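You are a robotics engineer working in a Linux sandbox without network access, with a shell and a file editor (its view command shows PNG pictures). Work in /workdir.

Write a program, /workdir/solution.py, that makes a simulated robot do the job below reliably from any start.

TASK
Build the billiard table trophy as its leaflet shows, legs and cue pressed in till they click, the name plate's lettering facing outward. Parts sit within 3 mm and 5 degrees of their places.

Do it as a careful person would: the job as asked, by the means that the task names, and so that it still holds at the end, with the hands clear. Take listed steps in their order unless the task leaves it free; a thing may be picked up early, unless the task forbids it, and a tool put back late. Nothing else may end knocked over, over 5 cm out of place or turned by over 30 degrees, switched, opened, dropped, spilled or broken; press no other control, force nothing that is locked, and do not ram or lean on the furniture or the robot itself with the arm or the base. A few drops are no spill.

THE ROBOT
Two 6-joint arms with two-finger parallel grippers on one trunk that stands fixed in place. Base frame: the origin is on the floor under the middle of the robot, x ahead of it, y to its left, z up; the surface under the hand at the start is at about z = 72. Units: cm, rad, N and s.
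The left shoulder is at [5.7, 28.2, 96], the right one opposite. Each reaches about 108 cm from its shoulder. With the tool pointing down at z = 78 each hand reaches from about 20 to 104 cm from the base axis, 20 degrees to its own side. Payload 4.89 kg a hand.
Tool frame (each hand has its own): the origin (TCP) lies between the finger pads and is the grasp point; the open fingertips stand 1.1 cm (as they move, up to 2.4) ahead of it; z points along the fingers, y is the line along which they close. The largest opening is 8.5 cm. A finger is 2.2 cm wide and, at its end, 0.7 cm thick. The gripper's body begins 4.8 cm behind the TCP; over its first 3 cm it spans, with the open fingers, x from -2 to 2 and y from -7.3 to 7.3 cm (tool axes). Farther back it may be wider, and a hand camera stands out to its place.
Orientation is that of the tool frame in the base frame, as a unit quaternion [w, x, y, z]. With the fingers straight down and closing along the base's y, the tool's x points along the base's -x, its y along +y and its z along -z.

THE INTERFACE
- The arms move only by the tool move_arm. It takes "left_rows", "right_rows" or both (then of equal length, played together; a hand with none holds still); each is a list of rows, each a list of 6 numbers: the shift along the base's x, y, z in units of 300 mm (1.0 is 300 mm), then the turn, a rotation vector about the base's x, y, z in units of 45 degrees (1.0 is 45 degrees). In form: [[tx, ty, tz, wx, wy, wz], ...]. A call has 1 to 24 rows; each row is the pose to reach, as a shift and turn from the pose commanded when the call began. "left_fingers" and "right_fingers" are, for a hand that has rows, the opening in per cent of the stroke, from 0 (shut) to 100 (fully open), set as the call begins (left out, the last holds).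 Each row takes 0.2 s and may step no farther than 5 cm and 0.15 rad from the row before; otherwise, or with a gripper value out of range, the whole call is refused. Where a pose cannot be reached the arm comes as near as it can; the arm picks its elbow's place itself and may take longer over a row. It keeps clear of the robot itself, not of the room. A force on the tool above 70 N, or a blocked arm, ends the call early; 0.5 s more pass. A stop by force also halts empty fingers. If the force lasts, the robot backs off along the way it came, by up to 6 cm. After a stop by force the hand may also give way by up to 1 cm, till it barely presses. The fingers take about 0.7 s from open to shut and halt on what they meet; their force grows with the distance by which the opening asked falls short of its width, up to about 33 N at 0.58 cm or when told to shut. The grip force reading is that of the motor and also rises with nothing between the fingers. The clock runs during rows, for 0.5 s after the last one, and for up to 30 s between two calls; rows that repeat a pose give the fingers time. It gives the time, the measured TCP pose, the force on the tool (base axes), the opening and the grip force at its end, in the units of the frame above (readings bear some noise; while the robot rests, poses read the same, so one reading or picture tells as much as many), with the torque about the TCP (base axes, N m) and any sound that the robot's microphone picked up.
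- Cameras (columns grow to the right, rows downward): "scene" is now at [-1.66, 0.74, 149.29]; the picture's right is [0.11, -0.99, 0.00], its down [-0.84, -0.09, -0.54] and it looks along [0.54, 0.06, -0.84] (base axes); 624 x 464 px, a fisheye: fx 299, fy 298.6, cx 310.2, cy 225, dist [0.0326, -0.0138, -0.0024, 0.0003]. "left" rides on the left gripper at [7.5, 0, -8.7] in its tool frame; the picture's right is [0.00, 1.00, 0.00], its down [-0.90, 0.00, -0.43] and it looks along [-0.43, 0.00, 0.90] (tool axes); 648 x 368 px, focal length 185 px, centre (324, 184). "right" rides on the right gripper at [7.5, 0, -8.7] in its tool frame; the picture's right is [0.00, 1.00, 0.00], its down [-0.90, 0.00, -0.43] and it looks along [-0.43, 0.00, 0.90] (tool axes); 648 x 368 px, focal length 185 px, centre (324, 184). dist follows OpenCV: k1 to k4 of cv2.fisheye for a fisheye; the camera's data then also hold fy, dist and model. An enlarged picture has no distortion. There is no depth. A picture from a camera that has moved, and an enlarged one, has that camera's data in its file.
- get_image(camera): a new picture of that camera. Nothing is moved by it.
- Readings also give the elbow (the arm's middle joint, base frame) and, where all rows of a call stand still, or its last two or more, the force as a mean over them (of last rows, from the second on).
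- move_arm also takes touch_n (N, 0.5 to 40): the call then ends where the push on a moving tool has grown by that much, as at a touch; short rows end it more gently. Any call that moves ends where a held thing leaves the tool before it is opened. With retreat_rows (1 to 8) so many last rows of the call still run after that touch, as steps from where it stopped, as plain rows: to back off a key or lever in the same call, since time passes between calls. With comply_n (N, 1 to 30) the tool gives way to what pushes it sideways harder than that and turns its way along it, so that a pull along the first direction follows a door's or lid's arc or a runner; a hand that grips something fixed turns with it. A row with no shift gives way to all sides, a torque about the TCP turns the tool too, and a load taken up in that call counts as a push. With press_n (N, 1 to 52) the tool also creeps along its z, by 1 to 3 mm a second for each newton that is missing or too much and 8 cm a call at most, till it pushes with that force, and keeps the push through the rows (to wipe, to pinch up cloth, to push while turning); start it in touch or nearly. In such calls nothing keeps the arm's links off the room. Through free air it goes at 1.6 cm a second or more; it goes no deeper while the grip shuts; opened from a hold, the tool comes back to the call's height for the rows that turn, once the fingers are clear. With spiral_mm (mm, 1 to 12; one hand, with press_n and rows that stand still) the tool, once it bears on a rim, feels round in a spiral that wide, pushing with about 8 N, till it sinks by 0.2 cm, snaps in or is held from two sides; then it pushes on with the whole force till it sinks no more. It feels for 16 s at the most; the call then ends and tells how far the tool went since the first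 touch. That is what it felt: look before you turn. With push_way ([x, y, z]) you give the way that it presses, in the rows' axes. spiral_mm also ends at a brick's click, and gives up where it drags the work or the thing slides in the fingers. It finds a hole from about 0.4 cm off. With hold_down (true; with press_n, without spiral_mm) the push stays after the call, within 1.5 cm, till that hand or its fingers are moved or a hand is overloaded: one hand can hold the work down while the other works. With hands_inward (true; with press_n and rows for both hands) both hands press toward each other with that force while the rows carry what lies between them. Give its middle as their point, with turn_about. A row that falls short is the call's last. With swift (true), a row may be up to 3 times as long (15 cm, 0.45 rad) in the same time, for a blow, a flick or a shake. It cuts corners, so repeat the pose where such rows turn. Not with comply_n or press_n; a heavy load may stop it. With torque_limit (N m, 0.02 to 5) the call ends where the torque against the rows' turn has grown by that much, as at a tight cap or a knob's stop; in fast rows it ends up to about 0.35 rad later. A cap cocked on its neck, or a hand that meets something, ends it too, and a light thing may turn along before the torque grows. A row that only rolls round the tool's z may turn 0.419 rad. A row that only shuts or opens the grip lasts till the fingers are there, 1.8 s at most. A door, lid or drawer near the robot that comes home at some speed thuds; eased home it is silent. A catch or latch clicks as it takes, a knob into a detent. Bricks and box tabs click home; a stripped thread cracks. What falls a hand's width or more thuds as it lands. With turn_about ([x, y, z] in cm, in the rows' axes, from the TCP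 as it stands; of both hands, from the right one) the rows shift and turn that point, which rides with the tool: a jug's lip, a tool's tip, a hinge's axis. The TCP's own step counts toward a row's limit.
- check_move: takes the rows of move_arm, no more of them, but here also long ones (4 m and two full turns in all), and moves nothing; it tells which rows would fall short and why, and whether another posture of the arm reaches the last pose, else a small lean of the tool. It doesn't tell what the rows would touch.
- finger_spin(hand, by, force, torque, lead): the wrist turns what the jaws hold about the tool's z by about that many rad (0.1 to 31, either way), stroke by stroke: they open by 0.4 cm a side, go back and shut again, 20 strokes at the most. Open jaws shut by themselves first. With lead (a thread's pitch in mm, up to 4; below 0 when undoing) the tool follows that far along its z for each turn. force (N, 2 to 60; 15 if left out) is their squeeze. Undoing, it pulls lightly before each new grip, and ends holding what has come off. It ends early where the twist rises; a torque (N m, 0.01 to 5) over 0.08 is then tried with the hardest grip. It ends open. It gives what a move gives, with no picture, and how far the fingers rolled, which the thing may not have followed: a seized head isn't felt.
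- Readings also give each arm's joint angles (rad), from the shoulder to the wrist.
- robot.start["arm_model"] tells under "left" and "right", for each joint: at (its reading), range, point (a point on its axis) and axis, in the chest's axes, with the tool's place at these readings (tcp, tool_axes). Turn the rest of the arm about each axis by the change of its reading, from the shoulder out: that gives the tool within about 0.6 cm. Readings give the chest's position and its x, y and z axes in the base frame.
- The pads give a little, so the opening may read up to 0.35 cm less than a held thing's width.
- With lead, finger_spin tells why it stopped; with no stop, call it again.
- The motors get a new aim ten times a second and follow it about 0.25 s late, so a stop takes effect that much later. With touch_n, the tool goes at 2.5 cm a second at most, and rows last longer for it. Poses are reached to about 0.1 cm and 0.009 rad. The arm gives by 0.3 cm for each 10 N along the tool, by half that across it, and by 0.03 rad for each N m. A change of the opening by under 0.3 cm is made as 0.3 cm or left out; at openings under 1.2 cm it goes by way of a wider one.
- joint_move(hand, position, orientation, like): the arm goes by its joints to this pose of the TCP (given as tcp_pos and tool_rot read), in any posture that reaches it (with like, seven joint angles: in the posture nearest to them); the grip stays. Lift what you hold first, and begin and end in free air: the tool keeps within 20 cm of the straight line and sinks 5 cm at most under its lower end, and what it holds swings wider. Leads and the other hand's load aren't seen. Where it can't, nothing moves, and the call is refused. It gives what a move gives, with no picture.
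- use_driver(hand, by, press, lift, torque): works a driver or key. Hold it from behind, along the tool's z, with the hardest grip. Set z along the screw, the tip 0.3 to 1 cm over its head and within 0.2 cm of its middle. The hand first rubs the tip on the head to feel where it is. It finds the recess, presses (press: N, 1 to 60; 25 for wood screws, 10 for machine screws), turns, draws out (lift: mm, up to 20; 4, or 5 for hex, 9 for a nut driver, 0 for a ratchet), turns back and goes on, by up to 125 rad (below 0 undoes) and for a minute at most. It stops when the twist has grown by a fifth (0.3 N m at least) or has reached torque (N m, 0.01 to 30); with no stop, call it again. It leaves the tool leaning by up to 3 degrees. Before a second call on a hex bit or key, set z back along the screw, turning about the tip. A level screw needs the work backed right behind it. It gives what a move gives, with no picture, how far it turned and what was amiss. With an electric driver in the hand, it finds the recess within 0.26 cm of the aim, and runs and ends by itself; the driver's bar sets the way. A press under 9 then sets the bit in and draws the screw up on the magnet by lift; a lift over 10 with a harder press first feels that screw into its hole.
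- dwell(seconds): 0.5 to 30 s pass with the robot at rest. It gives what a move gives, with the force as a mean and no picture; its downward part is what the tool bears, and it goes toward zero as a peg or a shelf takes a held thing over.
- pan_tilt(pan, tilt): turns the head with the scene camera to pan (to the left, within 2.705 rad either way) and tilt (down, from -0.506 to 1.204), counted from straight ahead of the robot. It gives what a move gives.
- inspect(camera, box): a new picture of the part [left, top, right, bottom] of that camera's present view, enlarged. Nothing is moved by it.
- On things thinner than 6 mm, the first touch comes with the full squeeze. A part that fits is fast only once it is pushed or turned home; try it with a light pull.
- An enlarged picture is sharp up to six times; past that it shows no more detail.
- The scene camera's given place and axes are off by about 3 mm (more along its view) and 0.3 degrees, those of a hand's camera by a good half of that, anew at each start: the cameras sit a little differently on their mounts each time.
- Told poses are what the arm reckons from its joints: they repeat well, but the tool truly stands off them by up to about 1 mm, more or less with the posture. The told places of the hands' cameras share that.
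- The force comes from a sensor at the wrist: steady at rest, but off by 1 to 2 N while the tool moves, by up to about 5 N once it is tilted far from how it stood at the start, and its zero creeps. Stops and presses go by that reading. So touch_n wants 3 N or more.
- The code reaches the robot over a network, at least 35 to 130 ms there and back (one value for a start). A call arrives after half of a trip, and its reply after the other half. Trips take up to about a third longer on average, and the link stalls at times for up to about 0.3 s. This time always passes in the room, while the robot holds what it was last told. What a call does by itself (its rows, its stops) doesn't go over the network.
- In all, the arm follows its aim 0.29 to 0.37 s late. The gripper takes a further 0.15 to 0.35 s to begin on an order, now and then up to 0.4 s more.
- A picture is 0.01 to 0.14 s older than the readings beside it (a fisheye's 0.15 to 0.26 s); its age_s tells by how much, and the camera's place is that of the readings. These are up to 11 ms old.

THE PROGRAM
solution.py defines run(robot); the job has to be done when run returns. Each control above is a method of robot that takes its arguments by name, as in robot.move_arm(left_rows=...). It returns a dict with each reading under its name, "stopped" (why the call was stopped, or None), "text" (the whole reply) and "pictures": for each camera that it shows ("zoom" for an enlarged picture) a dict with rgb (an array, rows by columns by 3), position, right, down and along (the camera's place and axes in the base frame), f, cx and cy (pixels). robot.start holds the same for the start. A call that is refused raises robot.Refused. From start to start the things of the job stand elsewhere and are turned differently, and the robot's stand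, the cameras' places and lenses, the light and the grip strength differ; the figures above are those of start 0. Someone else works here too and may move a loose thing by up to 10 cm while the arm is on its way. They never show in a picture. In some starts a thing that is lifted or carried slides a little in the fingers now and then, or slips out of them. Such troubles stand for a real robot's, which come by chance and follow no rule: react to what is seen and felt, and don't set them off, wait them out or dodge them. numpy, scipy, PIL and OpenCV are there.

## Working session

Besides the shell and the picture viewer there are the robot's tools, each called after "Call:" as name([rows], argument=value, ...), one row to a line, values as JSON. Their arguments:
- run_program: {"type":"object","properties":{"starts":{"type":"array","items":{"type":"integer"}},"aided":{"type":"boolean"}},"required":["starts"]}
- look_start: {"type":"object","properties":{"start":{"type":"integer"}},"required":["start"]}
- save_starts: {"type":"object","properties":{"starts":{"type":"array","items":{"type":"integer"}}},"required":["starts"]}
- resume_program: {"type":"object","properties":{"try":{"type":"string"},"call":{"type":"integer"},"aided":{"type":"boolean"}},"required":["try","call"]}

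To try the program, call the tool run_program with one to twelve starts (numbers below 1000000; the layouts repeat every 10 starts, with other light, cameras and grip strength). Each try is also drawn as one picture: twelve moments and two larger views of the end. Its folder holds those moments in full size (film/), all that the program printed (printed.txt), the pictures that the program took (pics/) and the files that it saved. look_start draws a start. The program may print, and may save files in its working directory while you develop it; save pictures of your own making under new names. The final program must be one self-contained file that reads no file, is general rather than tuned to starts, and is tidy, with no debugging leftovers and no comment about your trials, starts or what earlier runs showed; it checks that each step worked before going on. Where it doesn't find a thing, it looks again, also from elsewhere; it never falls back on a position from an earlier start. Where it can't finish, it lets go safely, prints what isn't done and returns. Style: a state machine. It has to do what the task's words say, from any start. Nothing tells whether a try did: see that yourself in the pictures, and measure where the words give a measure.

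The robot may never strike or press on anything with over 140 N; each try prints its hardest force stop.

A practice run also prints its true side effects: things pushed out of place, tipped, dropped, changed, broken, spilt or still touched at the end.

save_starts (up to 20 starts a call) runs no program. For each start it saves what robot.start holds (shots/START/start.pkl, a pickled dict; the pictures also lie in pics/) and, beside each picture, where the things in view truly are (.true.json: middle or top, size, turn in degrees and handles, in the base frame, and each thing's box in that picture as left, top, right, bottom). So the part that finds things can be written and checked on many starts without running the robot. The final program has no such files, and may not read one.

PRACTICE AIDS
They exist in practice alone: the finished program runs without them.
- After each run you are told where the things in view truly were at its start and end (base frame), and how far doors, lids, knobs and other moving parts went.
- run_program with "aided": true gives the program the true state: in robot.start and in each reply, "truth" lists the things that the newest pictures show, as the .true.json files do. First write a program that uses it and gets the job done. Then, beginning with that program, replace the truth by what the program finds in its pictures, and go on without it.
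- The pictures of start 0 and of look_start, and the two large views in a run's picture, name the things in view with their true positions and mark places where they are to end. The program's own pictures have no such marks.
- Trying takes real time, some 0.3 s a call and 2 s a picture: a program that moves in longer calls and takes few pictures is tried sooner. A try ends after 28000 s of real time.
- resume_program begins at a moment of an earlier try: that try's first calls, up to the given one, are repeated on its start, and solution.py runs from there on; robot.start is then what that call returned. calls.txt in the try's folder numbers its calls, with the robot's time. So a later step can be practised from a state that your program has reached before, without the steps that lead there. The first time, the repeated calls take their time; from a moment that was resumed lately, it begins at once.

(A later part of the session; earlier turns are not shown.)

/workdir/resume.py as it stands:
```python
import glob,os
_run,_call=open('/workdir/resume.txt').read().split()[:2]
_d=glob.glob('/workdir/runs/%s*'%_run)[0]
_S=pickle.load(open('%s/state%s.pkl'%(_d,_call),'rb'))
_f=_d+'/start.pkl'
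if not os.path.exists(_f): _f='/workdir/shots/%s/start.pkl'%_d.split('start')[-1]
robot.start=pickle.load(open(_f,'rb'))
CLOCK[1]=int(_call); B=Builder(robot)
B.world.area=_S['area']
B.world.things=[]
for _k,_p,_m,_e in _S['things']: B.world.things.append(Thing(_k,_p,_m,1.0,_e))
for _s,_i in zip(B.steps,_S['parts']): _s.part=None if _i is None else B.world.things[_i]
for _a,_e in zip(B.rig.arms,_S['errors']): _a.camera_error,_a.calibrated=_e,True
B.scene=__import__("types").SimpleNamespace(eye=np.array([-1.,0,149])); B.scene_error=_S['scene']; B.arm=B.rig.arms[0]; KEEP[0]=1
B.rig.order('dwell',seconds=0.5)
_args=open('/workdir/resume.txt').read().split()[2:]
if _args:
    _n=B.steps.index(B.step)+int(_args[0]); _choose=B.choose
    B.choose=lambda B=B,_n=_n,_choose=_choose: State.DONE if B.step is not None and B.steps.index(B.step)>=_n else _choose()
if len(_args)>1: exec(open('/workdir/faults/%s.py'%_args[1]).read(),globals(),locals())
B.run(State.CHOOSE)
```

```bash
cd /workdir; sed -n 1,330p src/i_build.py
```

```text
# ---------------------------------------------------------------------------- the job

class State(Enum):
    SURVEY = auto()         # find the things with the head's camera
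    CALIBRATE = auto()      # measure how the hands' cameras sit
    CHOOSE = auto()         # plan the next part's grip, or clear the way for it
    SEARCH = auto()         # look for a missing part with a hand's camera
    STUDY = auto()          # look from two sides at a part that may have fallen
    APPROACH = auto()       # measure the part from close by
    NUDGE = auto()          # push a hemmed-in part to where it can be gripped
    GRASP = auto()
    TURN_OVER = auto()      # pass a toppled part to the other hand, a quarter turn further
    CARRY = auto()
    ALIGN = auto()          # measure the held part against the work
    INSERT = auto()
    RELEASE = auto()
    PRESS = auto()
    CHECK = auto()          # measure the part in its place
    SET_ASIDE = auto()      # lay the held part on a spare place
    RECOVER = auto()        # after a slip or a knock
    REVIEW = auto()         # look over the whole trophy
    DONE = auto()


HEAD_AIM = (0.08, 0.82)
SURVEY_TILES = [(90, 60, 470, 440)] + [(u, v, u + 124, v + 124) for v in (240, 128) for u in (126, 354, 240)]
MOST_FAILURES, MOST_STATES = 18, 200        # for one part
GRIP_STORIES = [
    # how far a held part may have moved along and about the tool's axes, and how much that is favoured
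    ([0.05, 0.1, 0.05, 0.015, 0.008, 0.015], 1.15),
    ([0.5, 0.1, 0.5, 0.015, 0.01, 0.015], 1.07),
    ([0.7, 0.1, 0.7, 0.03, 0.15, 0.03], 1.0),
]
TRIES = [(0, 0), (0, 0), (1, 0), (-1, 0), (2, 0), (-2, 0), (0, 1), (0, -1), (3, 0), (-3, 0)]


class Builder:
    """The state machine: each state is a method that does its work and names the next state."""

    def __init__(self, robot):
        self.rig, self.world, self.steps = Rig(robot), World(), leaflet_steps()
        self.scene_error = np.eye(4)
        self.scene = self.arm = self.part = self.pick = self.place = None
        self.spots = []                     # where to look for a missing part
        self.vantages = []                  # from where it has been looked for
        self.aside = False                  # the part is taken only to get it out of the way
        self.tries = 0

    def run(self, state=State.SURVEY):
        while state is not State.DONE and (self.step or self.steps[-1]).states < MOST_STATES:
            (self.step or self.steps[-1]).states += 1
            note('==', state.name, self.step.name if self.step and state is State.CHOOSE else '')  # DBG
            if state is State.CHOOSE and self.plinth.exact: pickle.dump(dict(area=self.world.area, things=[(t.kind, t.pose, t.merit, t.exact) for t in self.world.things], parts=[self.world.things.index(s.part) if s.part else None for s in self.steps], errors=[a.camera_error for a in self.rig.arms], scene=self.scene_error, bench=self.rig.bench, views=[a.first_view.bench for a in self.rig.arms]), open('state%d.pkl' % CLOCK[1], 'wb'))  # DBG
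            try:
                state = getattr(self, state.name.lower())()
            except (Interrupted, self.rig.robot.Refused) as trouble:
                state = self.failed(trouble, State.RECOVER)
        self.finish()

    # ---- what is known

    @property
    def step(self):
        return next((step for step in self.steps if step.part is None), None)

    @property
    def plinth(self):
        return self.world.named('plinth')[0]

    @property
    def work(self):
        return self.world.named('plinth') + [step.part for step in self.steps if step.part]

    @property
    def goal(self):
        return self.plinth.pose @ self.step.seat

    @property
    def fallen(self):
        """The kinds that may have been dropped or knocked over."""
        return {self.part.kind, (self.step or self.part).kind} if self.part else ()

    def loose(self, *kinds):
        kinds = kinds or {step.kind for step in self.steps}
        return [thing for thing in self.world.named(*kinds) if thing not in self.work]

    def failed(self, why, state):
        """Counts a failure, and names the state that deals with it, or the way out after too many."""
        step = self.step or self.steps[-1]
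        print(f'{step.name}: {why}')
        note('!!', why)  # DBG
        step.failures += 1
        if step.failures <= MOST_FAILURES:
            return state
        loaded = self.arm is not None and self.arm.loaded and self.arm.holding
        return State.SET_ASIDE if loaded and step.failures <= MOST_FAILURES + 2 else State.DONE

    def missed(self, thing, why):
        """Strikes out a thing that is not where it should be, and has it searched for round there."""
        self.world.things.remove(thing)
        self.spots = [thing.middle]
        return self.failed(why, State.SEARCH)

    # ---- measuring

    def move_work(self, T):
        if self.place:
            self.place.goal = T @ inv(self.plinth.pose) @ self.place.goal
        self.plinth.pose = T
        for step in self.steps:
            if step.part:
                step.part.pose = T @ step.seat

    def measure_work(self, views):
        shape = assembly(*[step for step in self.steps if step.part])
        guess = flat(*self.plinth.pose[:2, 3], BENCH_Z, yaw_of(self.plinth.pose))
        for slack in (0.3, 1.5):
            sigma = [slack, slack, 0.08, 0.003, 0.003, slack / 20]
            fit = fit_shape(shape, guess, views, sigma, solids_of(self.world.but(*self.work)))
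            note('  work q', fit.quality, 'moved', (inv(self.plinth.pose) @ fit.pose))  # DBG
            if fit.quality > 0.6:
                self.move_work(fit.pose)
                return True
        return False

    def find_work(self):
        """Looks for the work round its place, in case that the plinth has been moved with all that stands on it."""
        shape, blockers = assembly(*[step for step in self.steps if step.part]), solids_of(self.world.but(*self.work))
        spots = bench_grid(self.plinth.pose[:2, 3] + [[-9], [9]], 3.0).reshape(-1, 3)
        fits = [fit_shape(shape, flat(*spot, yaw_of(self.plinth.pose)), [self.scene], [1.5, 1.5, 0.08, 0.003, 0.003, 0.15], blockers)
                for spot in spots]
        found = max(fits, key=lambda fit: fit.quality)
        note('  plinth', found.pose, found.quality)  # DBG
        if found.quality > 0.55:
            self.move_work(found.pose)
        self.plinth.doubted = False

    def measure_loose(self, thing, views, tilted=True):
        """Measures a thing from close by: as lying where it was found or, if that fits badly, as raised or tilted."""
        others, swing = self.world.but(thing), 1.2 / thing.shape.size
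        fits = [judged(thing.kind, thing.pose, views, [slack, slack, 0.06, 0.004, 0.004, slack * swing], others) for slack in (0.15, 0.5)]
        found = max(fits, key=lambda fit: fit.merit)
        if thing.kind in BALLS:
            found.pose = ball_at_rest(found, views[0].eye, self.world.obstacles(thing))
        elif tilted:
            turned = judged(thing.kind, half_turned(found), views, [0.3, 0.3, 0.06, 0.004, 0.004, 0.3 * swing], others)
            note('  turned', turned.merit / max(found.merit, 0.01))  # DBG
            found = turned if turned.merit > 1.2 * found.merit else found
            free = judged(thing.kind, found.pose, views, [0.4, 0.4, 0.35, 0.06, 0.06, 0.5 * swing], others)
            note('  near', thing.kind, found.pose, 'merit', found.merit, 'moved', found.middle - thing.middle, 'free', free.merit, free.middle - found.middle)  # DBG
            propped = solids_of(others).clearance(Shape.rows(free.points, [0])) < 0.4
            found = free if free.merit > (1.1 if propped else 1.4) * found.merit else found
        if thing.kind in BALLS: note('  near', thing.kind, found.pose, 'merit', found.merit, 'moved', found.middle - thing.middle)  # DBG
        if found.merit > 0.35:
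            thing.pose, thing.exact = found.pose, True
        return found.merit > 0.35

    def still_there(self, arm):
        """Whether the part between the open fingers lies as it did when the grip was planned."""
        part = self.part
        view = arm.look(part.points, 1.5)
        found = judged(part.kind, part.pose, [view], [0.2, 0.2, 0.1, 0.02, 0.02, 0.02], self.world.but(part))
        note('  there', found.merit, found.seen, found.middle - part.middle)  # DBG
        return found.seen < 0.25 or (found.merit > 0.3 and np.linalg.norm(found.middle - part.middle) < 0.5)

    def measure_held(self, swung=True):
        """Brings the held part's pose in the hand up to date; gives the view if it showed the part.

        With swung, a part that fits badly is also sought as turned far round between the pads.
        """
        arm, part, others = self.arm, self.part, self.world.but(self.part)
        part.pose = arm.pose @ self.pick.held
        frame = arm.pose @ pose((0, 0, tip_ahead(arm.width) - 0.6))
        view = arm.look(part.points, 1.5)
        fits = [judged(part.kind, part.pose, [view], sigma, others, frame) for sigma, _ in GRIP_STORIES]
        found = fits[np.argmax([fit.merit * favour for fit, (_, favour) in zip(fits, GRIP_STORIES)])]
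        note('  held', fits.index(found), np.array([f.merit for f in fits]), inv(frame) @ found.pose @ inv(part.pose) @ frame)  # DBG
        if found.merit < 0.55 and swung:
            wide = arm.look(part.points, 4.5)
            swings = [0] if part.kind in BALLS else deg(np.arange(-56, 57, 14))
            guesses = [frame @ pose(turn=(0, swing, 0)) @ inv(frame) @ part.pose for swing in swings]
            fits = [judged(part.kind, guess, [wide], [0.8, 0.15, 0.8, 0.07, 0.1, 0.07], others, frame) for guess in guesses]
            best = max(fits, key=lambda fit: fit.merit * (not overlaps(fit, others)) * (1 - 0.2 * gap_between(fit.pose, part.pose)[1]))
            note('  wide', np.array([f.merit for f in fits]), inv(frame) @ best.pose @ inv(part.pose) @ frame)  # DBG
            if best.merit > 1.2 * found.merit and change_between(best.pose, found.pose) > 0.5:
                view = arm.look(best.points, 1.5)
                found = judged(part.kind, best.pose, [view], [0.3, 0.1, 0.3, 0.03, 0.05, 0.03], others, frame)
                note('  held again', found.merit, inv(frame) @ found.pose @ inv(part.pose) @ frame)  # DBG
        if found.merit < 0.35:
            arm.grip()
            return None
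        part.pose, self.pick.held = found.pose, inv(arm.pose) @ found.pose
        return view

    def gauge(self, swung=True):
        """Measures the held part and, from the same place, the work."""
        view = self.measure_held(swung)
        if view is not None:
            wide = self.arm.look(np.vstack([self.part.points, self.plinth.points]), 0.5)
            self.plinth.doubted = not self.measure_work([wide, view])
        return view is not None and not self.plinth.doubted

    # ---- ways through the air

    def travel(self, arm, goal, width=None):
        """Takes the hand to the goal, the other one having made room."""
        if not arm.other.loaded and gap_between(arm.other.pose, arm.other.parked)[0] > 2:
            self.follow(arm.other, arm.other.parked)
        self.follow(arm, goal, width)

    def follow(self, arm, goal, width=None):
        points = carry(self.pick.held, self.part.shape.points[::3]) if arm.loaded else np.zeros((0, 3))
        widths = [arm.width] if width is None else frange(arm.width, width, 3.0)
        hand = [hand_points(opening) for opening in set(np.round(widths, 1))]
        load = np.vstack(hand + [np.column_stack([points, 0.12 * np.linalg.norm(points, axis=1)])])
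        obstacles = self.world.obstacles(self.part if arm.loaded else None) + arm.other.bulk
        corners, lack = route(arm, arm.pose, goal, load, obstacles)
        if lack > 0.5: note('  route', len(corners), 'top', max(c[2, 3] for c in corners), 'lack', lack, goal)  # DBG
        poses = arm.through(corners, 3.5 if not arm.loaded else 1.5 if self.part.kind in BALLS else 2.5)
        for tight, rows in groupby(poses, lambda T: room_for(arm, T, load, obstacles)[0] < 0.6):
            arm.go(list(rows), width, **({'touch_n': 8.0} if tight else {}))

    def lookout(self, arm, tool, width):
        """The tool's pose, raised till the hand is well clear."""
        obstacles = self.world.obstacles()
        for height in range(25):
            T = within_reach(arm, raised(tool, height))
            if obstacles.clearance(hand_balls(arm, T, width)) > 1.2:
                break
        return T

    def overlook(self, arm, spot, height, spin=0, tilt=0):
        """A pose of the open hand in which its camera looks down on the spot."""
        yaw = deg(spin) - arm.posture(oriented(spot, 0)).spin
        return self.lookout(arm, oriented(spot, yaw) @ pose(turn=(0, deg(tilt), 0)) @ pose((-2, 0, -height)), STROKE)

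    def view_from_above(self, arm, *where):
        self.travel(arm, self.overlook(arm, *where), STROKE)

    def outlooks(self, spot):
        """The arms and poses for a look at the spot, each with a small cost."""
        for arm, spin, tilt in product(self.rig.arms, (0, -70, 70, -140, 140), (0, 25)):
            tool = self.overlook(arm, spot, 14, spin, tilt)
            far = 0.01 * np.linalg.norm(carry(tool, CAMERA) - spot) + 0.003 * abs(spot[1] - arm.shoulder[1])
            yield arm, tool, far + 0.0004 * abs(spin) + 0.002 * tilt + (not arm.posture(tool).reached)

    def vantage(self, spot, area):
        """The arm and pose that show the most of the area, above all of what no camera has had in sight."""
        points, obstacles = bench_grid(area, 2.0).reshape(-1, 3) + Z, self.world.obstacles().near(spot, 40)
        weight = (obstacles.distances(points).min(0) > 0.5) * (1 + 4.0 * obstacles.hide(points, self.scene.eye))
        weight *= np.exp(-np.linalg.norm(points - spot, axis=1) / 10)
        for arm, tool in self.vantages:
            weight[arm.in_sight(tool, points, obstacles)] *= 0.3
        weight /= weight.sum() + 1e-9
        options = [(weight @ arm.in_sight(tool, points, obstacles) - cost, arm, tool) for arm, tool, cost in self.outlooks(spot)]
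        return max(options, key=lambda option: option[0])[1:]

    def two_sides(self, thing):
        """An arm, and two of its poses that show the thing well from different sides."""
        points, obstacles = thing.points[::4], self.world.obstacles(thing).near(thing.middle, 40)
        looks = [(arm, tool, arm.in_sight(tool, points, obstacles).mean() - cost, unit(carry(tool, CAMERA) - thing.middle))
                 for arm, tool, cost in self.outlooks(thing.middle)]
        options = [(worth + more + min(np.linalg.norm(sight - second_sight), 0.6), arm, (tool, second))
                   for (arm, tool, worth, sight), (other, second, more, second_sight) in combinations(looks, 2) if other is arm]
        return max(options, key=lambda option: option[0])[1:]

    def take(self, pick):
        """Goes in to the part and closes the fingers on it; where that fails, backs off again and tells why."""
        arm = pick.arm
        self.travel(arm, pick.backed(4.5), pick.opening)
        if not arm.feel(pick.backed(1.5), step=0.4):
            arm.settle(pick.backed(1.5))
            arm.feel(pick.tool)
        there = gap_between(arm.pose, pick.tool)[0] < 0.3
        moved = there and not self.still_there(arm)
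        if there and not moved:
            arm.grip(0)
            note('  down', inv(pick.tool) @ arm.pose, 'width', arm.width, pick.width, arm.reading('grasp_force'), arm.reading('ft_force'))  # DBG
            if arm.holding and abs(arm.width - pick.width) < 0.3:
                pick.held = shifted(pick.held, -(inv(pick.tool) @ arm.pose)[:3, 3] * [1, 0, 1])
                self.arm, self.pick, arm.loaded, arm.misses = arm, pick, True, []
                return None
            arm.grip(pick.opening)
        note('  short', inv(pick.tool) @ arm.pose)  # DBG
        arm.move(pick.backed(2), pick.backed(4.5), step=1.0)
        arm.misses.append(pick.tool)
        return 'it has been moved' if moved else 'no grip'

    def let_go(self):
        """Opens the fingers just enough, and draws them up clear of the part."""
        arm, part = self.arm, self.part
        arm.loaded = part.exact = False
        arm.grip(released(arm.width))
        arm.move(raised(arm.pose, max(4.5, part.points[:, 2].max() - arm.pose[2, 3] + 3.5)), step=0.6)

    # ---- planning

    def cheapest(self, parts, goals, arms=None, *left_out):
        """The best pick of any of the parts, for the goals or, with none given, for a spare place."""
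        best = None
        for part in parts:
            if not covered(part, self.world.but(part, *self.work, *left_out)):
                best = best_pick(arms or self.rig.arms, part, goals or self.spare_places(part),
                                 self.world.obstacles(part, *left_out), best.cost if best else np.inf) or best
        return best

    def clearing(self, parts):
        """A pick that frees one of the parts or its place: of a loose thing in the way, or of the part itself."""
        for count, part in product((1, 2, 4), parts):
            points = np.vstack([part.points, Thing(part.kind, self.goal).points])
            others = [other for other in self.loose() if other is not part and other.kind not in ('cue', 'plate')]
            others = sorted(others, key=lambda other: other.solids.distances(points).min())[:4]
            for group in [[other] for other in others] if count == 1 else [others[:count]]:
                pick = self.cheapest([part], None if part.toppled else [self.goal], None, *group) and self.cheapest(group, None)
                if pick:
                    return pick
        return self.cheapest(parts, None) or next(filter(None, map(self.nudging, parts)), None)

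    def nudging(self, part, arms=None):
        return None if part.kind in BALLS else best_nudge(arms or self.rig.arms, part, self.world.obstacles(part), self.world.area)

    def spare_places(self, thing):
        """Poses in which the thing can wait: a ball in a hole of the holder, all else on a free part of the bench."""
        others = solids_of(self.world.but(thing, *self.world.named('holder')))
        seats = [seat.pose for _, seat in self.world.seats(thing.kind)
                 if thing.kind in BALLS and others.distances(seat.middle[None]).min() > 2.5]
        places = bench_grid([self.world.area[0] + 12, (80, 45)], 4.0).reshape(-1, 3)
        room = solids_of(self.world.but(thing)).distances(places + Z).min(0)
        fitness = np.minimum(room, thing.shape.size + 7) - 0.04 * np.linalg.norm(places - thing.middle, axis=1)
        turns = ROLLS if thing.kind in ONE_WAY_UP else LIES.get(thing.kind, [UPRIGHT])
```

```bash
cd /workdir; sed -n 330,720p src/i_build.py
```

```text
        turns = ROLLS if thing.kind in ONE_WAY_UP else LIES.get(thing.kind, [UPRIGHT])
        rests = [resting(thing.kind, turn) for turn in turns]
        return seats or [flat(*places[fitness.argmax()], yaw) @ rest for rest in rests for yaw in np.arange(8) * deg(45)]

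    def aim(self, height):
        """The tool's pose that has the part so far above its place, or beside it after a failed try."""
        tool = self.place.tool(self.pick.held, height)
        across = unit(tool[:3, 1] * [1, 1, 0])
        return shifted(tool, self.step.play * np.dot(TRIES[self.tries], [np.cross(Z, across), across]))

    def height_left(self):
        """How far the held part is above where it is let go."""
        return self.step.misfit(self.arm.pose @ self.pick.held, self.place.goal)[:, 2].max() - self.place.drop

    # ---- the states

    def survey(self):
        for arm in self.rig.arms:
            if self.world.things:
                self.follow(arm, arm.parked)
            else:
                arm.move(raised(arm.pose, arm.parked[2, 3] - arm.pose[2, 3]), arm.parked)
        self.rig.order('pan_tilt', pan=HEAD_AIM[0], tilt=HEAD_AIM[1])
        self.rig.order('dwell', seconds=0.5)
        tiles = [self.rig.enlarged('scene', box) for box in SURVEY_TILES]
        self.scene = View(merged(tiles, 1400), self.rig.bench, self.scene_error)
        if not self.world.things:
            self.world.area = bench_area(self.scene)
        if any(thing.doubted for thing in self.world.named('plinth')):
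            self.find_work()
        self.world.forget_moved(self.scene, self.world.but(*self.work))
        known = list(self.world.things)  # DBG
        doubtful = self.world.discover(self.scene, self.world.area, fallen=self.fallen)
        note('  ', ' '.join('%s(%.0f %.0f %.0f)%.0f' % (t.kind[:2] + t.kind[-1], *t.middle, 100 * t.merit) for t in self.world.but(*known)))  # DBG
        KEEP[0] = 1  # DBG
        self.spots = [thing.middle for thing in doubtful if self.step and thing.kind == self.step.kind][:4]
        self.spots += self.world.sweep(self.scene.eye)
        if not self.world.named('plinth'):
            return self.failed('the plinth is not to be seen', State.SURVEY)
        return State.CHOOSE if all(arm.calibrated for arm in self.rig.arms) else State.CALIBRATE

    def calibrate(self):
        before = self.plinth.middle
        for arm in self.rig.arms:
            views, fits = [], []
            for height, spin, tilt in ((13, -110, 0), (11, 0, 0), (9, 0, -25), (13, 110, 0)):
                self.view_from_above(arm, self.plinth.middle, height, spin, tilt)
                view = arm.look(self.plinth.points)
                fit = fit_shape(SHAPES['plinth'], self.plinth.pose, [view], [0.6, 0.6, 0.3, 0.006, 0.006, 0.02],
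                                solids_of(self.world.but(self.plinth)))
                if fit.quality > 0.4:
                    views.append(view)
                    fits.append(fit)
            if len(fits) < 3 or max(gap_between(fit.pose, fits[-1].pose)[0] for fit in fits) > 1.2:
                self.world.things.remove(self.plinth)
                return self.failed('the plinth has moved', State.SURVEY)
            arm.camera_error, self.plinth.pose = camera_error(views, fits)
            arm.calibrated = self.plinth.exact = True
            note('  camera', arm.name, arm.camera_error, self.plinth.pose, np.array([f.quality for f in fits]))  # DBG
        shift = pose((self.plinth.middle - before) * [1, 1, 0])
        self.scene_error = inv(self.scene.told) @ shift @ self.scene.camera
        for thing in self.world.but(self.plinth):
            thing.pose = shift @ thing.pose
        return State.CHOOSE

    def choose(self):
        if self.step is None:
            return State.REVIEW
        if self.step.failures > MOST_FAILURES:
            return State.DONE
        if self.plinth.doubted:
            return State.SURVEY
        for thing in self.loose():
            if thing.doubted:
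                self.part = thing
                return State.STUDY
        parts = self.loose(self.step.kind)
        parts = [part for part in parts if support_level(part, [self.plinth]) > BENCH_Z] or parts
        if not parts:
            return State.SEARCH if self.spots else self.failed('not found', State.SURVEY)
        toppled = [part for part in parts if part.toppled]
        pick = self.cheapest([part for part in parts if part not in toppled], [self.goal])
        self.pick, self.aside = pick or self.cheapest(toppled, None) or self.clearing(parts), pick is None
        if self.pick is None and not all(part.hemmed for part in parts):
            for part in parts:
                part.hemmed = True
            return State.CHOOSE
        if self.pick is None:
            self.spots, self.world.things = [part.middle for part in parts], self.world.but(*parts)
            return self.failed('no free grip', State.SEARCH)
        self.arm, self.part, self.place = self.pick.arm, self.pick.thing, None
        note('  pick', self.arm.name, self.part.kind, self.pick.tool, 'cost', self.pick.cost)  # DBG
        return self.failed(f'the {self.part.kind} has to be moved first', State.APPROACH) if self.aside else State.APPROACH

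    def search(self):
        step, spot = self.step, self.spots.pop(0) * [1, 1, 0] + BENCH_Z * Z
        area = spot[:2] + [[-13], [13]]
        self.arm, tool = self.vantage(spot, area)
        self.vantages.append((self.arm, tool))
        note('  vantage', spot, self.arm.name, tool)  # DBG
        self.travel(self.arm, tool, STROKE)
        view = self.arm.look(bench_grid(area, 13).reshape(-1, 3), tiles=3)
        KEEP[0] = 0  # DBG
        seated = judged(step.kind, self.goal, [view], [0.3, 0.3, 0.5, 0.05, 0.05, 0.03], self.world.things)
        if step.kind != 'plate' and seated.merit > 0.45 and not overlaps(seated, self.world.but(*self.work)):
            KEEP[0] = 1  # DBG
            self.world.things.append(seated)
            self.part, self.tries = seated, 0
            return State.CHECK
        wanted = {step.kind for step in self.steps if step.part is None}
        alike = next(group for group in STOCK if step.kind in group)
        self.world.forget_moved(view, self.loose(*wanted, *alike))
        self.world.discover(view, area, wanted, self.fallen)
        KEEP[0] = 1  # DBG
        return State.CHOOSE

    def study(self):
        part, views = self.part, []
        self.arm, tools = self.two_sides(part)
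        for tool in tools:
            self.travel(self.arm, tool, STROKE)
            views.append(self.arm.look(part.points, 4))
        found = studied(part, views, self.world.but(part))
        note('  study', part.kind, found.pose, found.merit, 'moved', found.middle - part.middle, gap_between(found.pose, part.pose)[1])  # DBG
        if found.merit < LEAST_MERIT[part.kind] - 0.05 or self.world.clashes(found, part):
            self.world.things.remove(part)
            self.world.refuted.append(part)
            self.spots.insert(0, part.middle)
            return State.SEARCH
        part.pose, part.exact, part.doubted = found.pose, True, False
        self.world.discover(views[-1], part.middle[:2] + [[-7], [7]], SMALL_STRAYS)
        return State.CHOOSE

    def approach(self):
        pick, arm, part = self.pick, self.arm, self.part
        if pick.stroke is None:
            self.travel(arm, self.lookout(arm, pick.backed(6), pick.opening), pick.opening)
        if pick.stroke is not None or arm.in_sight(arm.pose, part.points[::8], self.world.obstacles(part)).mean() < 0.4:
            self.view_from_above(arm, part.middle, 10)
        views = [arm.look(part.points, 1.5), arm.look(part.points, 8)]
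        if not self.measure_loose(part, views[:1]):
            self.world.refuted.append(part)
            return self.missed(part, 'not where it was')
        if part.kind == 'plate':
            part.pose = read_plate(views[0], part.pose, self.world.obstacles(part))
        for other in self.world.but(part, *self.work):
            if other.solids.distances(part.points).min() < (3 if other.exact else 6) and other.shape.size < 16:
                self.measure_loose(other, views, tilted=False)
        self.aside = self.aside or part.toppled
        self.pick = self.cheapest([part], None if self.aside else [self.goal], [arm])
        if self.pick is None and pick.stroke is not None:
            self.pick = self.nudging(part, [arm])
        if self.pick is None:
            return self.failed('no free grip from here', State.CHOOSE)
        note('  pick', self.pick.tool, 'cost', self.pick.cost, 'open', self.pick.opening, self.pick.stroke)  # DBG
        return State.GRASP if self.pick.stroke is None else State.NUDGE

    def nudge(self):
        pick, arm, part = self.pick, self.arm, self.part
        self.travel(arm, pick.backed(5), 0)
        arm.settle(pick.backed(5))
        if pick.drags:
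            if arm.feel(pick.backed(-0.5)) and gap_between(arm.pose, pick.tool)[0] < 0.5:
                arm.play(arm.between(arm.pose, shifted(arm.pose, pick.stroke), 0.3), press_n=6.0, push_way=[0, 0, -1])
        elif not arm.feel(pick.tool):
            arm.feel(shifted(pick.tool, pick.stroke), 10, 0.3)
        gone = (arm.pose[:3, 3] - pick.tool[:3, 3]) * [1, 1, 0]
        note('  nudged', gone, arm.pose[2, 3] - pick.tool[2, 3], arm.reading('ft_force'))  # DBG
        clear = raised(arm.pose, 0.6) if pick.drags else shifted(arm.pose, -0.4 * gone / max(np.linalg.norm(gone), 0.4))
        arm.move(clear, shifted(clear, (pick.backed(5) - pick.tool)[:3, 3]), step=0.6)
        self.world.things.remove(part)
        self.spots = [part.middle + gone, part.middle]
        return State.SEARCH

    def grasp(self):
        trouble = self.take(self.pick)
        if trouble:
            return self.failed(trouble, State.STUDY)
        self.spots, self.vantages, self.tries, self.step.home = [], [], 0, False
        self.arm.move(raised(self.arm.pose, 2.7), step=0.5)
        return State.TURN_OVER if self.part.toppled else State.SET_ASIDE if self.aside else State.CARRY

    def turn_over(self):
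        giver, part, given = self.arm, self.part, self.pick
        self.measure_held()
        wanted = part.kind == self.step.kind
        goals = [self.goal] * wanted + self.spare_places(part) * (part.kind != 'plate' or not wanted)
        plan = best_handover(giver, part, given.held, goals, self.world.obstacles(part))
        if plan is None:
            return self.failed('cannot be passed on as it is held', State.SET_ASIDE)
        held_out, pick = plan
        note('  handover', held_out, pick.tool, pick.cost)  # DBG
        self.travel(giver, held_out)
        self.measure_held()
        pick.tool, given.tool = part.pose @ inv(pick.held), giver.pose
        if part.kind == 'plate':
            self.travel(pick.arm, pick.backed(4.5), pick.opening)
            read = read_plate(pick.arm.look(part.points, 1.5), part.pose, self.world.obstacles(part))
            if read[:3, 2] @ part.pose[:3, 2] < 0:
                given.held = inv(giver.pose) @ read
                return self.failed('its lettering is the other way up', State.TURN_OVER)
        trouble = self.take(pick)
        if trouble:
            return self.failed(trouble, State.SET_ASIDE)
        giver.loaded = False
        giver.grip(released(giver.width))
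        giver.move(given.backed(5), step=0.6)
        self.follow(giver, giver.parked)
        self.aside = not wanted or abs(pick.held[1, 2]) > 0.7
        return State.SET_ASIDE if self.aside else State.CARRY

    def carry(self):
        pick, arm, part = self.pick, self.arm, self.part
        for _ in range(4):
            part.pose = arm.pose @ pick.held
            if hidden_share(part.points[::8], carry(arm.pose, CAMERA), self.world.obstacles(part)) > 0.4:
                arm.move(within_reach(arm, raised(arm.pose, 2)), step=0.7)
        view = self.measure_held()
        if view is None:
            return self.failed('not to be made out in the hand', State.SET_ASIDE)
        if part.kind == 'plate':
            before, pick.held = pick.held, inv(arm.pose) @ read_plate(view, part.pose, self.world.obstacles(part))
            if before[:3, 2] @ pick.held[:3, 2] < 0:
                return self.failed('its lettering is the other way up', State.TURN_OVER)
        self.place = best_place(arm, part.kind, pick.held, arm.width, [self.goal], self.world.obstacles(part))
        if self.place is None:
            return self.failed('cannot be put in as it is held', State.SET_ASIDE)
        note('  place', self.place.tool(pick.held), 'drop', self.place.drop, 'cost', self.place.cost)  # DBG
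        self.travel(arm, self.place.tool(pick.held, self.step.entry + 2.5))
        return State.ALIGN

    def align(self):
        arm, height = self.arm, self.step.entry + 0.5
        for _ in range(3):
            before = self.aim(height)
            if not self.gauge():
                return self.failed('not to be made out over the work', State.SET_ASIDE)
            if change_between(self.place.held, self.pick.held) > 1.2:
                return self.failed('it has slid in the fingers', State.CARRY)
            target = self.aim(height)
            arm.move(raised(target, max(0, arm.pose[2, 3] - target[2, 3])), step=0.5)
            if not arm.feel(target, step=0.4):
                arm.settle(target)
            note('  aligned', self.step.misfit(arm.pose @ self.pick.held, self.place.goal).ravel())  # DBG
            if change_between(before, target) < 0.4:
                break
        return State.INSERT

    def insert(self):
        arm, step = self.arm, self.step
        wanted = 0.45 if step.kind in TURNED else 0.15
        for force in (4.0, 9.0):
            arm.feel(self.aim(self.place.drop or -0.25), force)
            note('  insert', force, 'left', self.height_left(), step.misfit(arm.pose @ self.pick.held, self.place.goal).ravel(), arm.reading('ft_force'))  # DBG
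            if self.height_left() < wanted:
                break
        self.gauge(swung=False)
        note('  gauged', step.misfit(arm.pose @ self.pick.held, self.place.goal).ravel())  # DBG
        if self.height_left() < wanted + 0.1:
            if step.kind == 'cue':
                step.home = arm.push(52)
            return State.RELEASE
        arm.move(raised(arm.pose, max(0.8, step.entry + 0.8 - self.height_left())), step=0.3)
        self.tries += 1
        return State.ALIGN if self.tries < len(TRIES) else self.failed('does not go in', State.SET_ASIDE)

    def release(self):
        self.part.pose, self.tries = self.place.goal, 0
        self.let_go()
        return State.CHECK

    def press(self):
        arm, step, part = self.arm, self.step, self.part
        if part.kind == 'leg':
            width, point = 1.2, LEG_SHOULDER * Z
        elif part.kind == 'cue':
            width, point = 2.0, (part.shape.high[2] - 4.8 - tip_ahead(2.0)) * Z
        else:
            mark = step.marks[step.misfit(part.pose, self.goal)[:, 2].argmax()]
            width, point = 0.0, (0.7 * mark[0], 0.7 * mark[1], BEAM_TOP if part.kind == 'beam' else part.shape.high[2])
        spot, obstacles = carry(part.pose, point) + tip_ahead(width) * Z, self.world.obstacles(part)
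        tools = [oriented(spot, yaw) for yaw in np.arange(12) * deg(30)]
        tool = max(tools, key=lambda T: obstacles.clearance(hand_balls(arm, T, width)) - 0.2 * abs(arm.posture(T).spin))
        above = raised(tool, part.points[:, 2].max() + tip_ahead(width) + 1.5 - tool[2, 3])
        self.travel(arm, above, width)
        arm.settle(above)
        if arm.feel(raised(tool, -0.8)) and abs(arm.pose[2, 3] - tool[2, 3]) < 0.6:
            snapped = arm.push(52 if part.kind in TURNED else 14)
            felt = arm.pose[2, 3] - tip_ahead(width) - carry(self.goal, point)[2]
            step.home = snapped if part.kind in TURNED else felt < 0.2
            note('  pressed', snapped, 'felt', felt)  # DBG
        arm.move(above, step=1.0)
        self.tries += 1
        return State.CHECK

    def check(self):
        step, part, arm = self.step, self.part, self.arm
        arm.move(self.lookout(arm, raised(arm.pose, 1.5), STROKE), width=STROKE)
        for slack in (1, 2.5):
            views = [arm.look(part.points, 1.5), arm.look(np.vstack([part.points, self.plinth.points]), 0.5)]
            self.plinth.doubted = not self.measure_work(views) and self.plinth.doubted
            sigma = slack * np.array([0.2, 0.2, 0.04 if part.kind in BALLS else 0.25, 0.03, 0.03, 0.02])
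            found = judged(part.kind, self.goal, views[:1], sigma, self.world.but(part))
            note('  placed', inv(self.goal) @ found.pose, 'merit', found.merit, step.misfit(found.pose, self.goal).ravel())  # DBG
            if found.merit > 0.35 or slack > 1:
                break
            self.view_from_above(arm, found.middle, 7, 0, -20)
        if found.merit < 0.3:
            return self.missed(part, 'not in its place')
        part.pose, part.exact = found.pose, True
        if part.kind == 'plate':
            part.pose = read_plate(views[0], part.pose, self.world.obstacles(part))
        misfit = step.misfit(part.pose, self.goal)
        beside, high = np.linalg.norm(misfit[:, :2], axis=1).max(), misfit[:, 2].max()
        if step.home if part.kind in TURNED else beside < 0.3 and high < (0.35 if step.home else 0.2):
            part.pose, step.part = self.goal, part
            return State.CHOOSE
        if beside < 0.4 and high < step.entry and self.tries < 3 and part.kind not in BALLS:
            return State.PRESS
        return self.failed('sits badly', State.CHOOSE)

    def set_aside(self):
        arm, part, held = self.arm, self.part, self.pick.held
        goals = self.spare_places(part)
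        place = best_place(arm, part.kind, held, arm.width, goals, self.world.obstacles(part))
        if place:
            tool = place.tool(held)
        else:
            tool = oriented(goals[0][:3, 3], yaw_and_tilt(arm.pose)[0])
            tool = raised(tool, BENCH_Z - Thing(part.kind, tool @ held).points[:, 2].min())
        self.travel(arm, raised(tool, 3))
        arm.feel(raised(tool, -1.0), step=0.3)
        part.pose = arm.pose @ held
        self.let_go()
        self.world.things.remove(part)
        self.spots = [part.middle]
        return State.SEARCH

    def recover(self):
        arm = self.rig.mover
        self.rig.order('dwell', seconds=1.0)
        dropped, arm.loaded = arm.loaded and not arm.holding, arm.loaded and arm.holding
        arm.feel(within_reach(arm, raised(arm.pose, 2.5)), 15, 0.5)
        if dropped:
            self.part.pose = arm.pose @ self.pick.held
            state = self.missed(self.part, 'slipped out of the fingers')
            self.spots += [arm.last_hold[:3, 3]] * int(gap_between(arm.last_hold, arm.pose)[0] > 12)
            return state
        if self.arm is not None and self.arm.loaded:
            return State.SET_ASIDE if self.aside else State.CARRY
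        return State.SURVEY

    def review(self):
        self.view_from_above(self.arm, self.plinth.middle + 8 * Z, 10, 0, -15)
        view = self.arm.look(np.vstack([thing.points for thing in self.work]), tiles=2)
        self.measure_work([view])
        for step in self.steps:
            part = step.part
            found = judged(part.kind, part.pose, [view], [0.1, 0.1, 0.1, 0.01, 0.01, 0.01], self.world.but(part))
            note('  review', step.name, found.merit, found.seen, step.misfit(found.pose, part.pose).ravel())  # DBG
            if found.seen > 0.5 and found.merit < 0.15:
                step.part = None
                return self.missed(part, 'no longer in its place')
        return State.DONE

    def finish(self):
        """Sets down what is still held, takes the hands clear and tells what is left undone."""
        for arm in self.rig.arms:
            try:
                if arm.loaded:
                    arm.loaded = False
                    arm.feel(raised(arm.pose, BENCH_Z - arm.pose[2, 3]), step=0.4)
                    self.let_go()
                self.follow(arm, arm.parked)
            except (Interrupted, self.rig.robot.Refused) as trouble:
                print(f'The {arm.name} hand is not parked: {trouble}')
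        missing = [step.name for step in self.steps if step.part is None]
        print('Not done: ' + ', '.join(missing) if missing else 'The trophy is built.')


def run(robot):
    if 'arm_model' not in robot.start or robot.start['time_s'] > 1: return exec(open('/workdir/resume.py').read(), globals(), locals())  # DBG
    pickle.dump(dict(robot.start), open('start.pkl', 'wb'))  # DBG
    Builder(robot).run()
```

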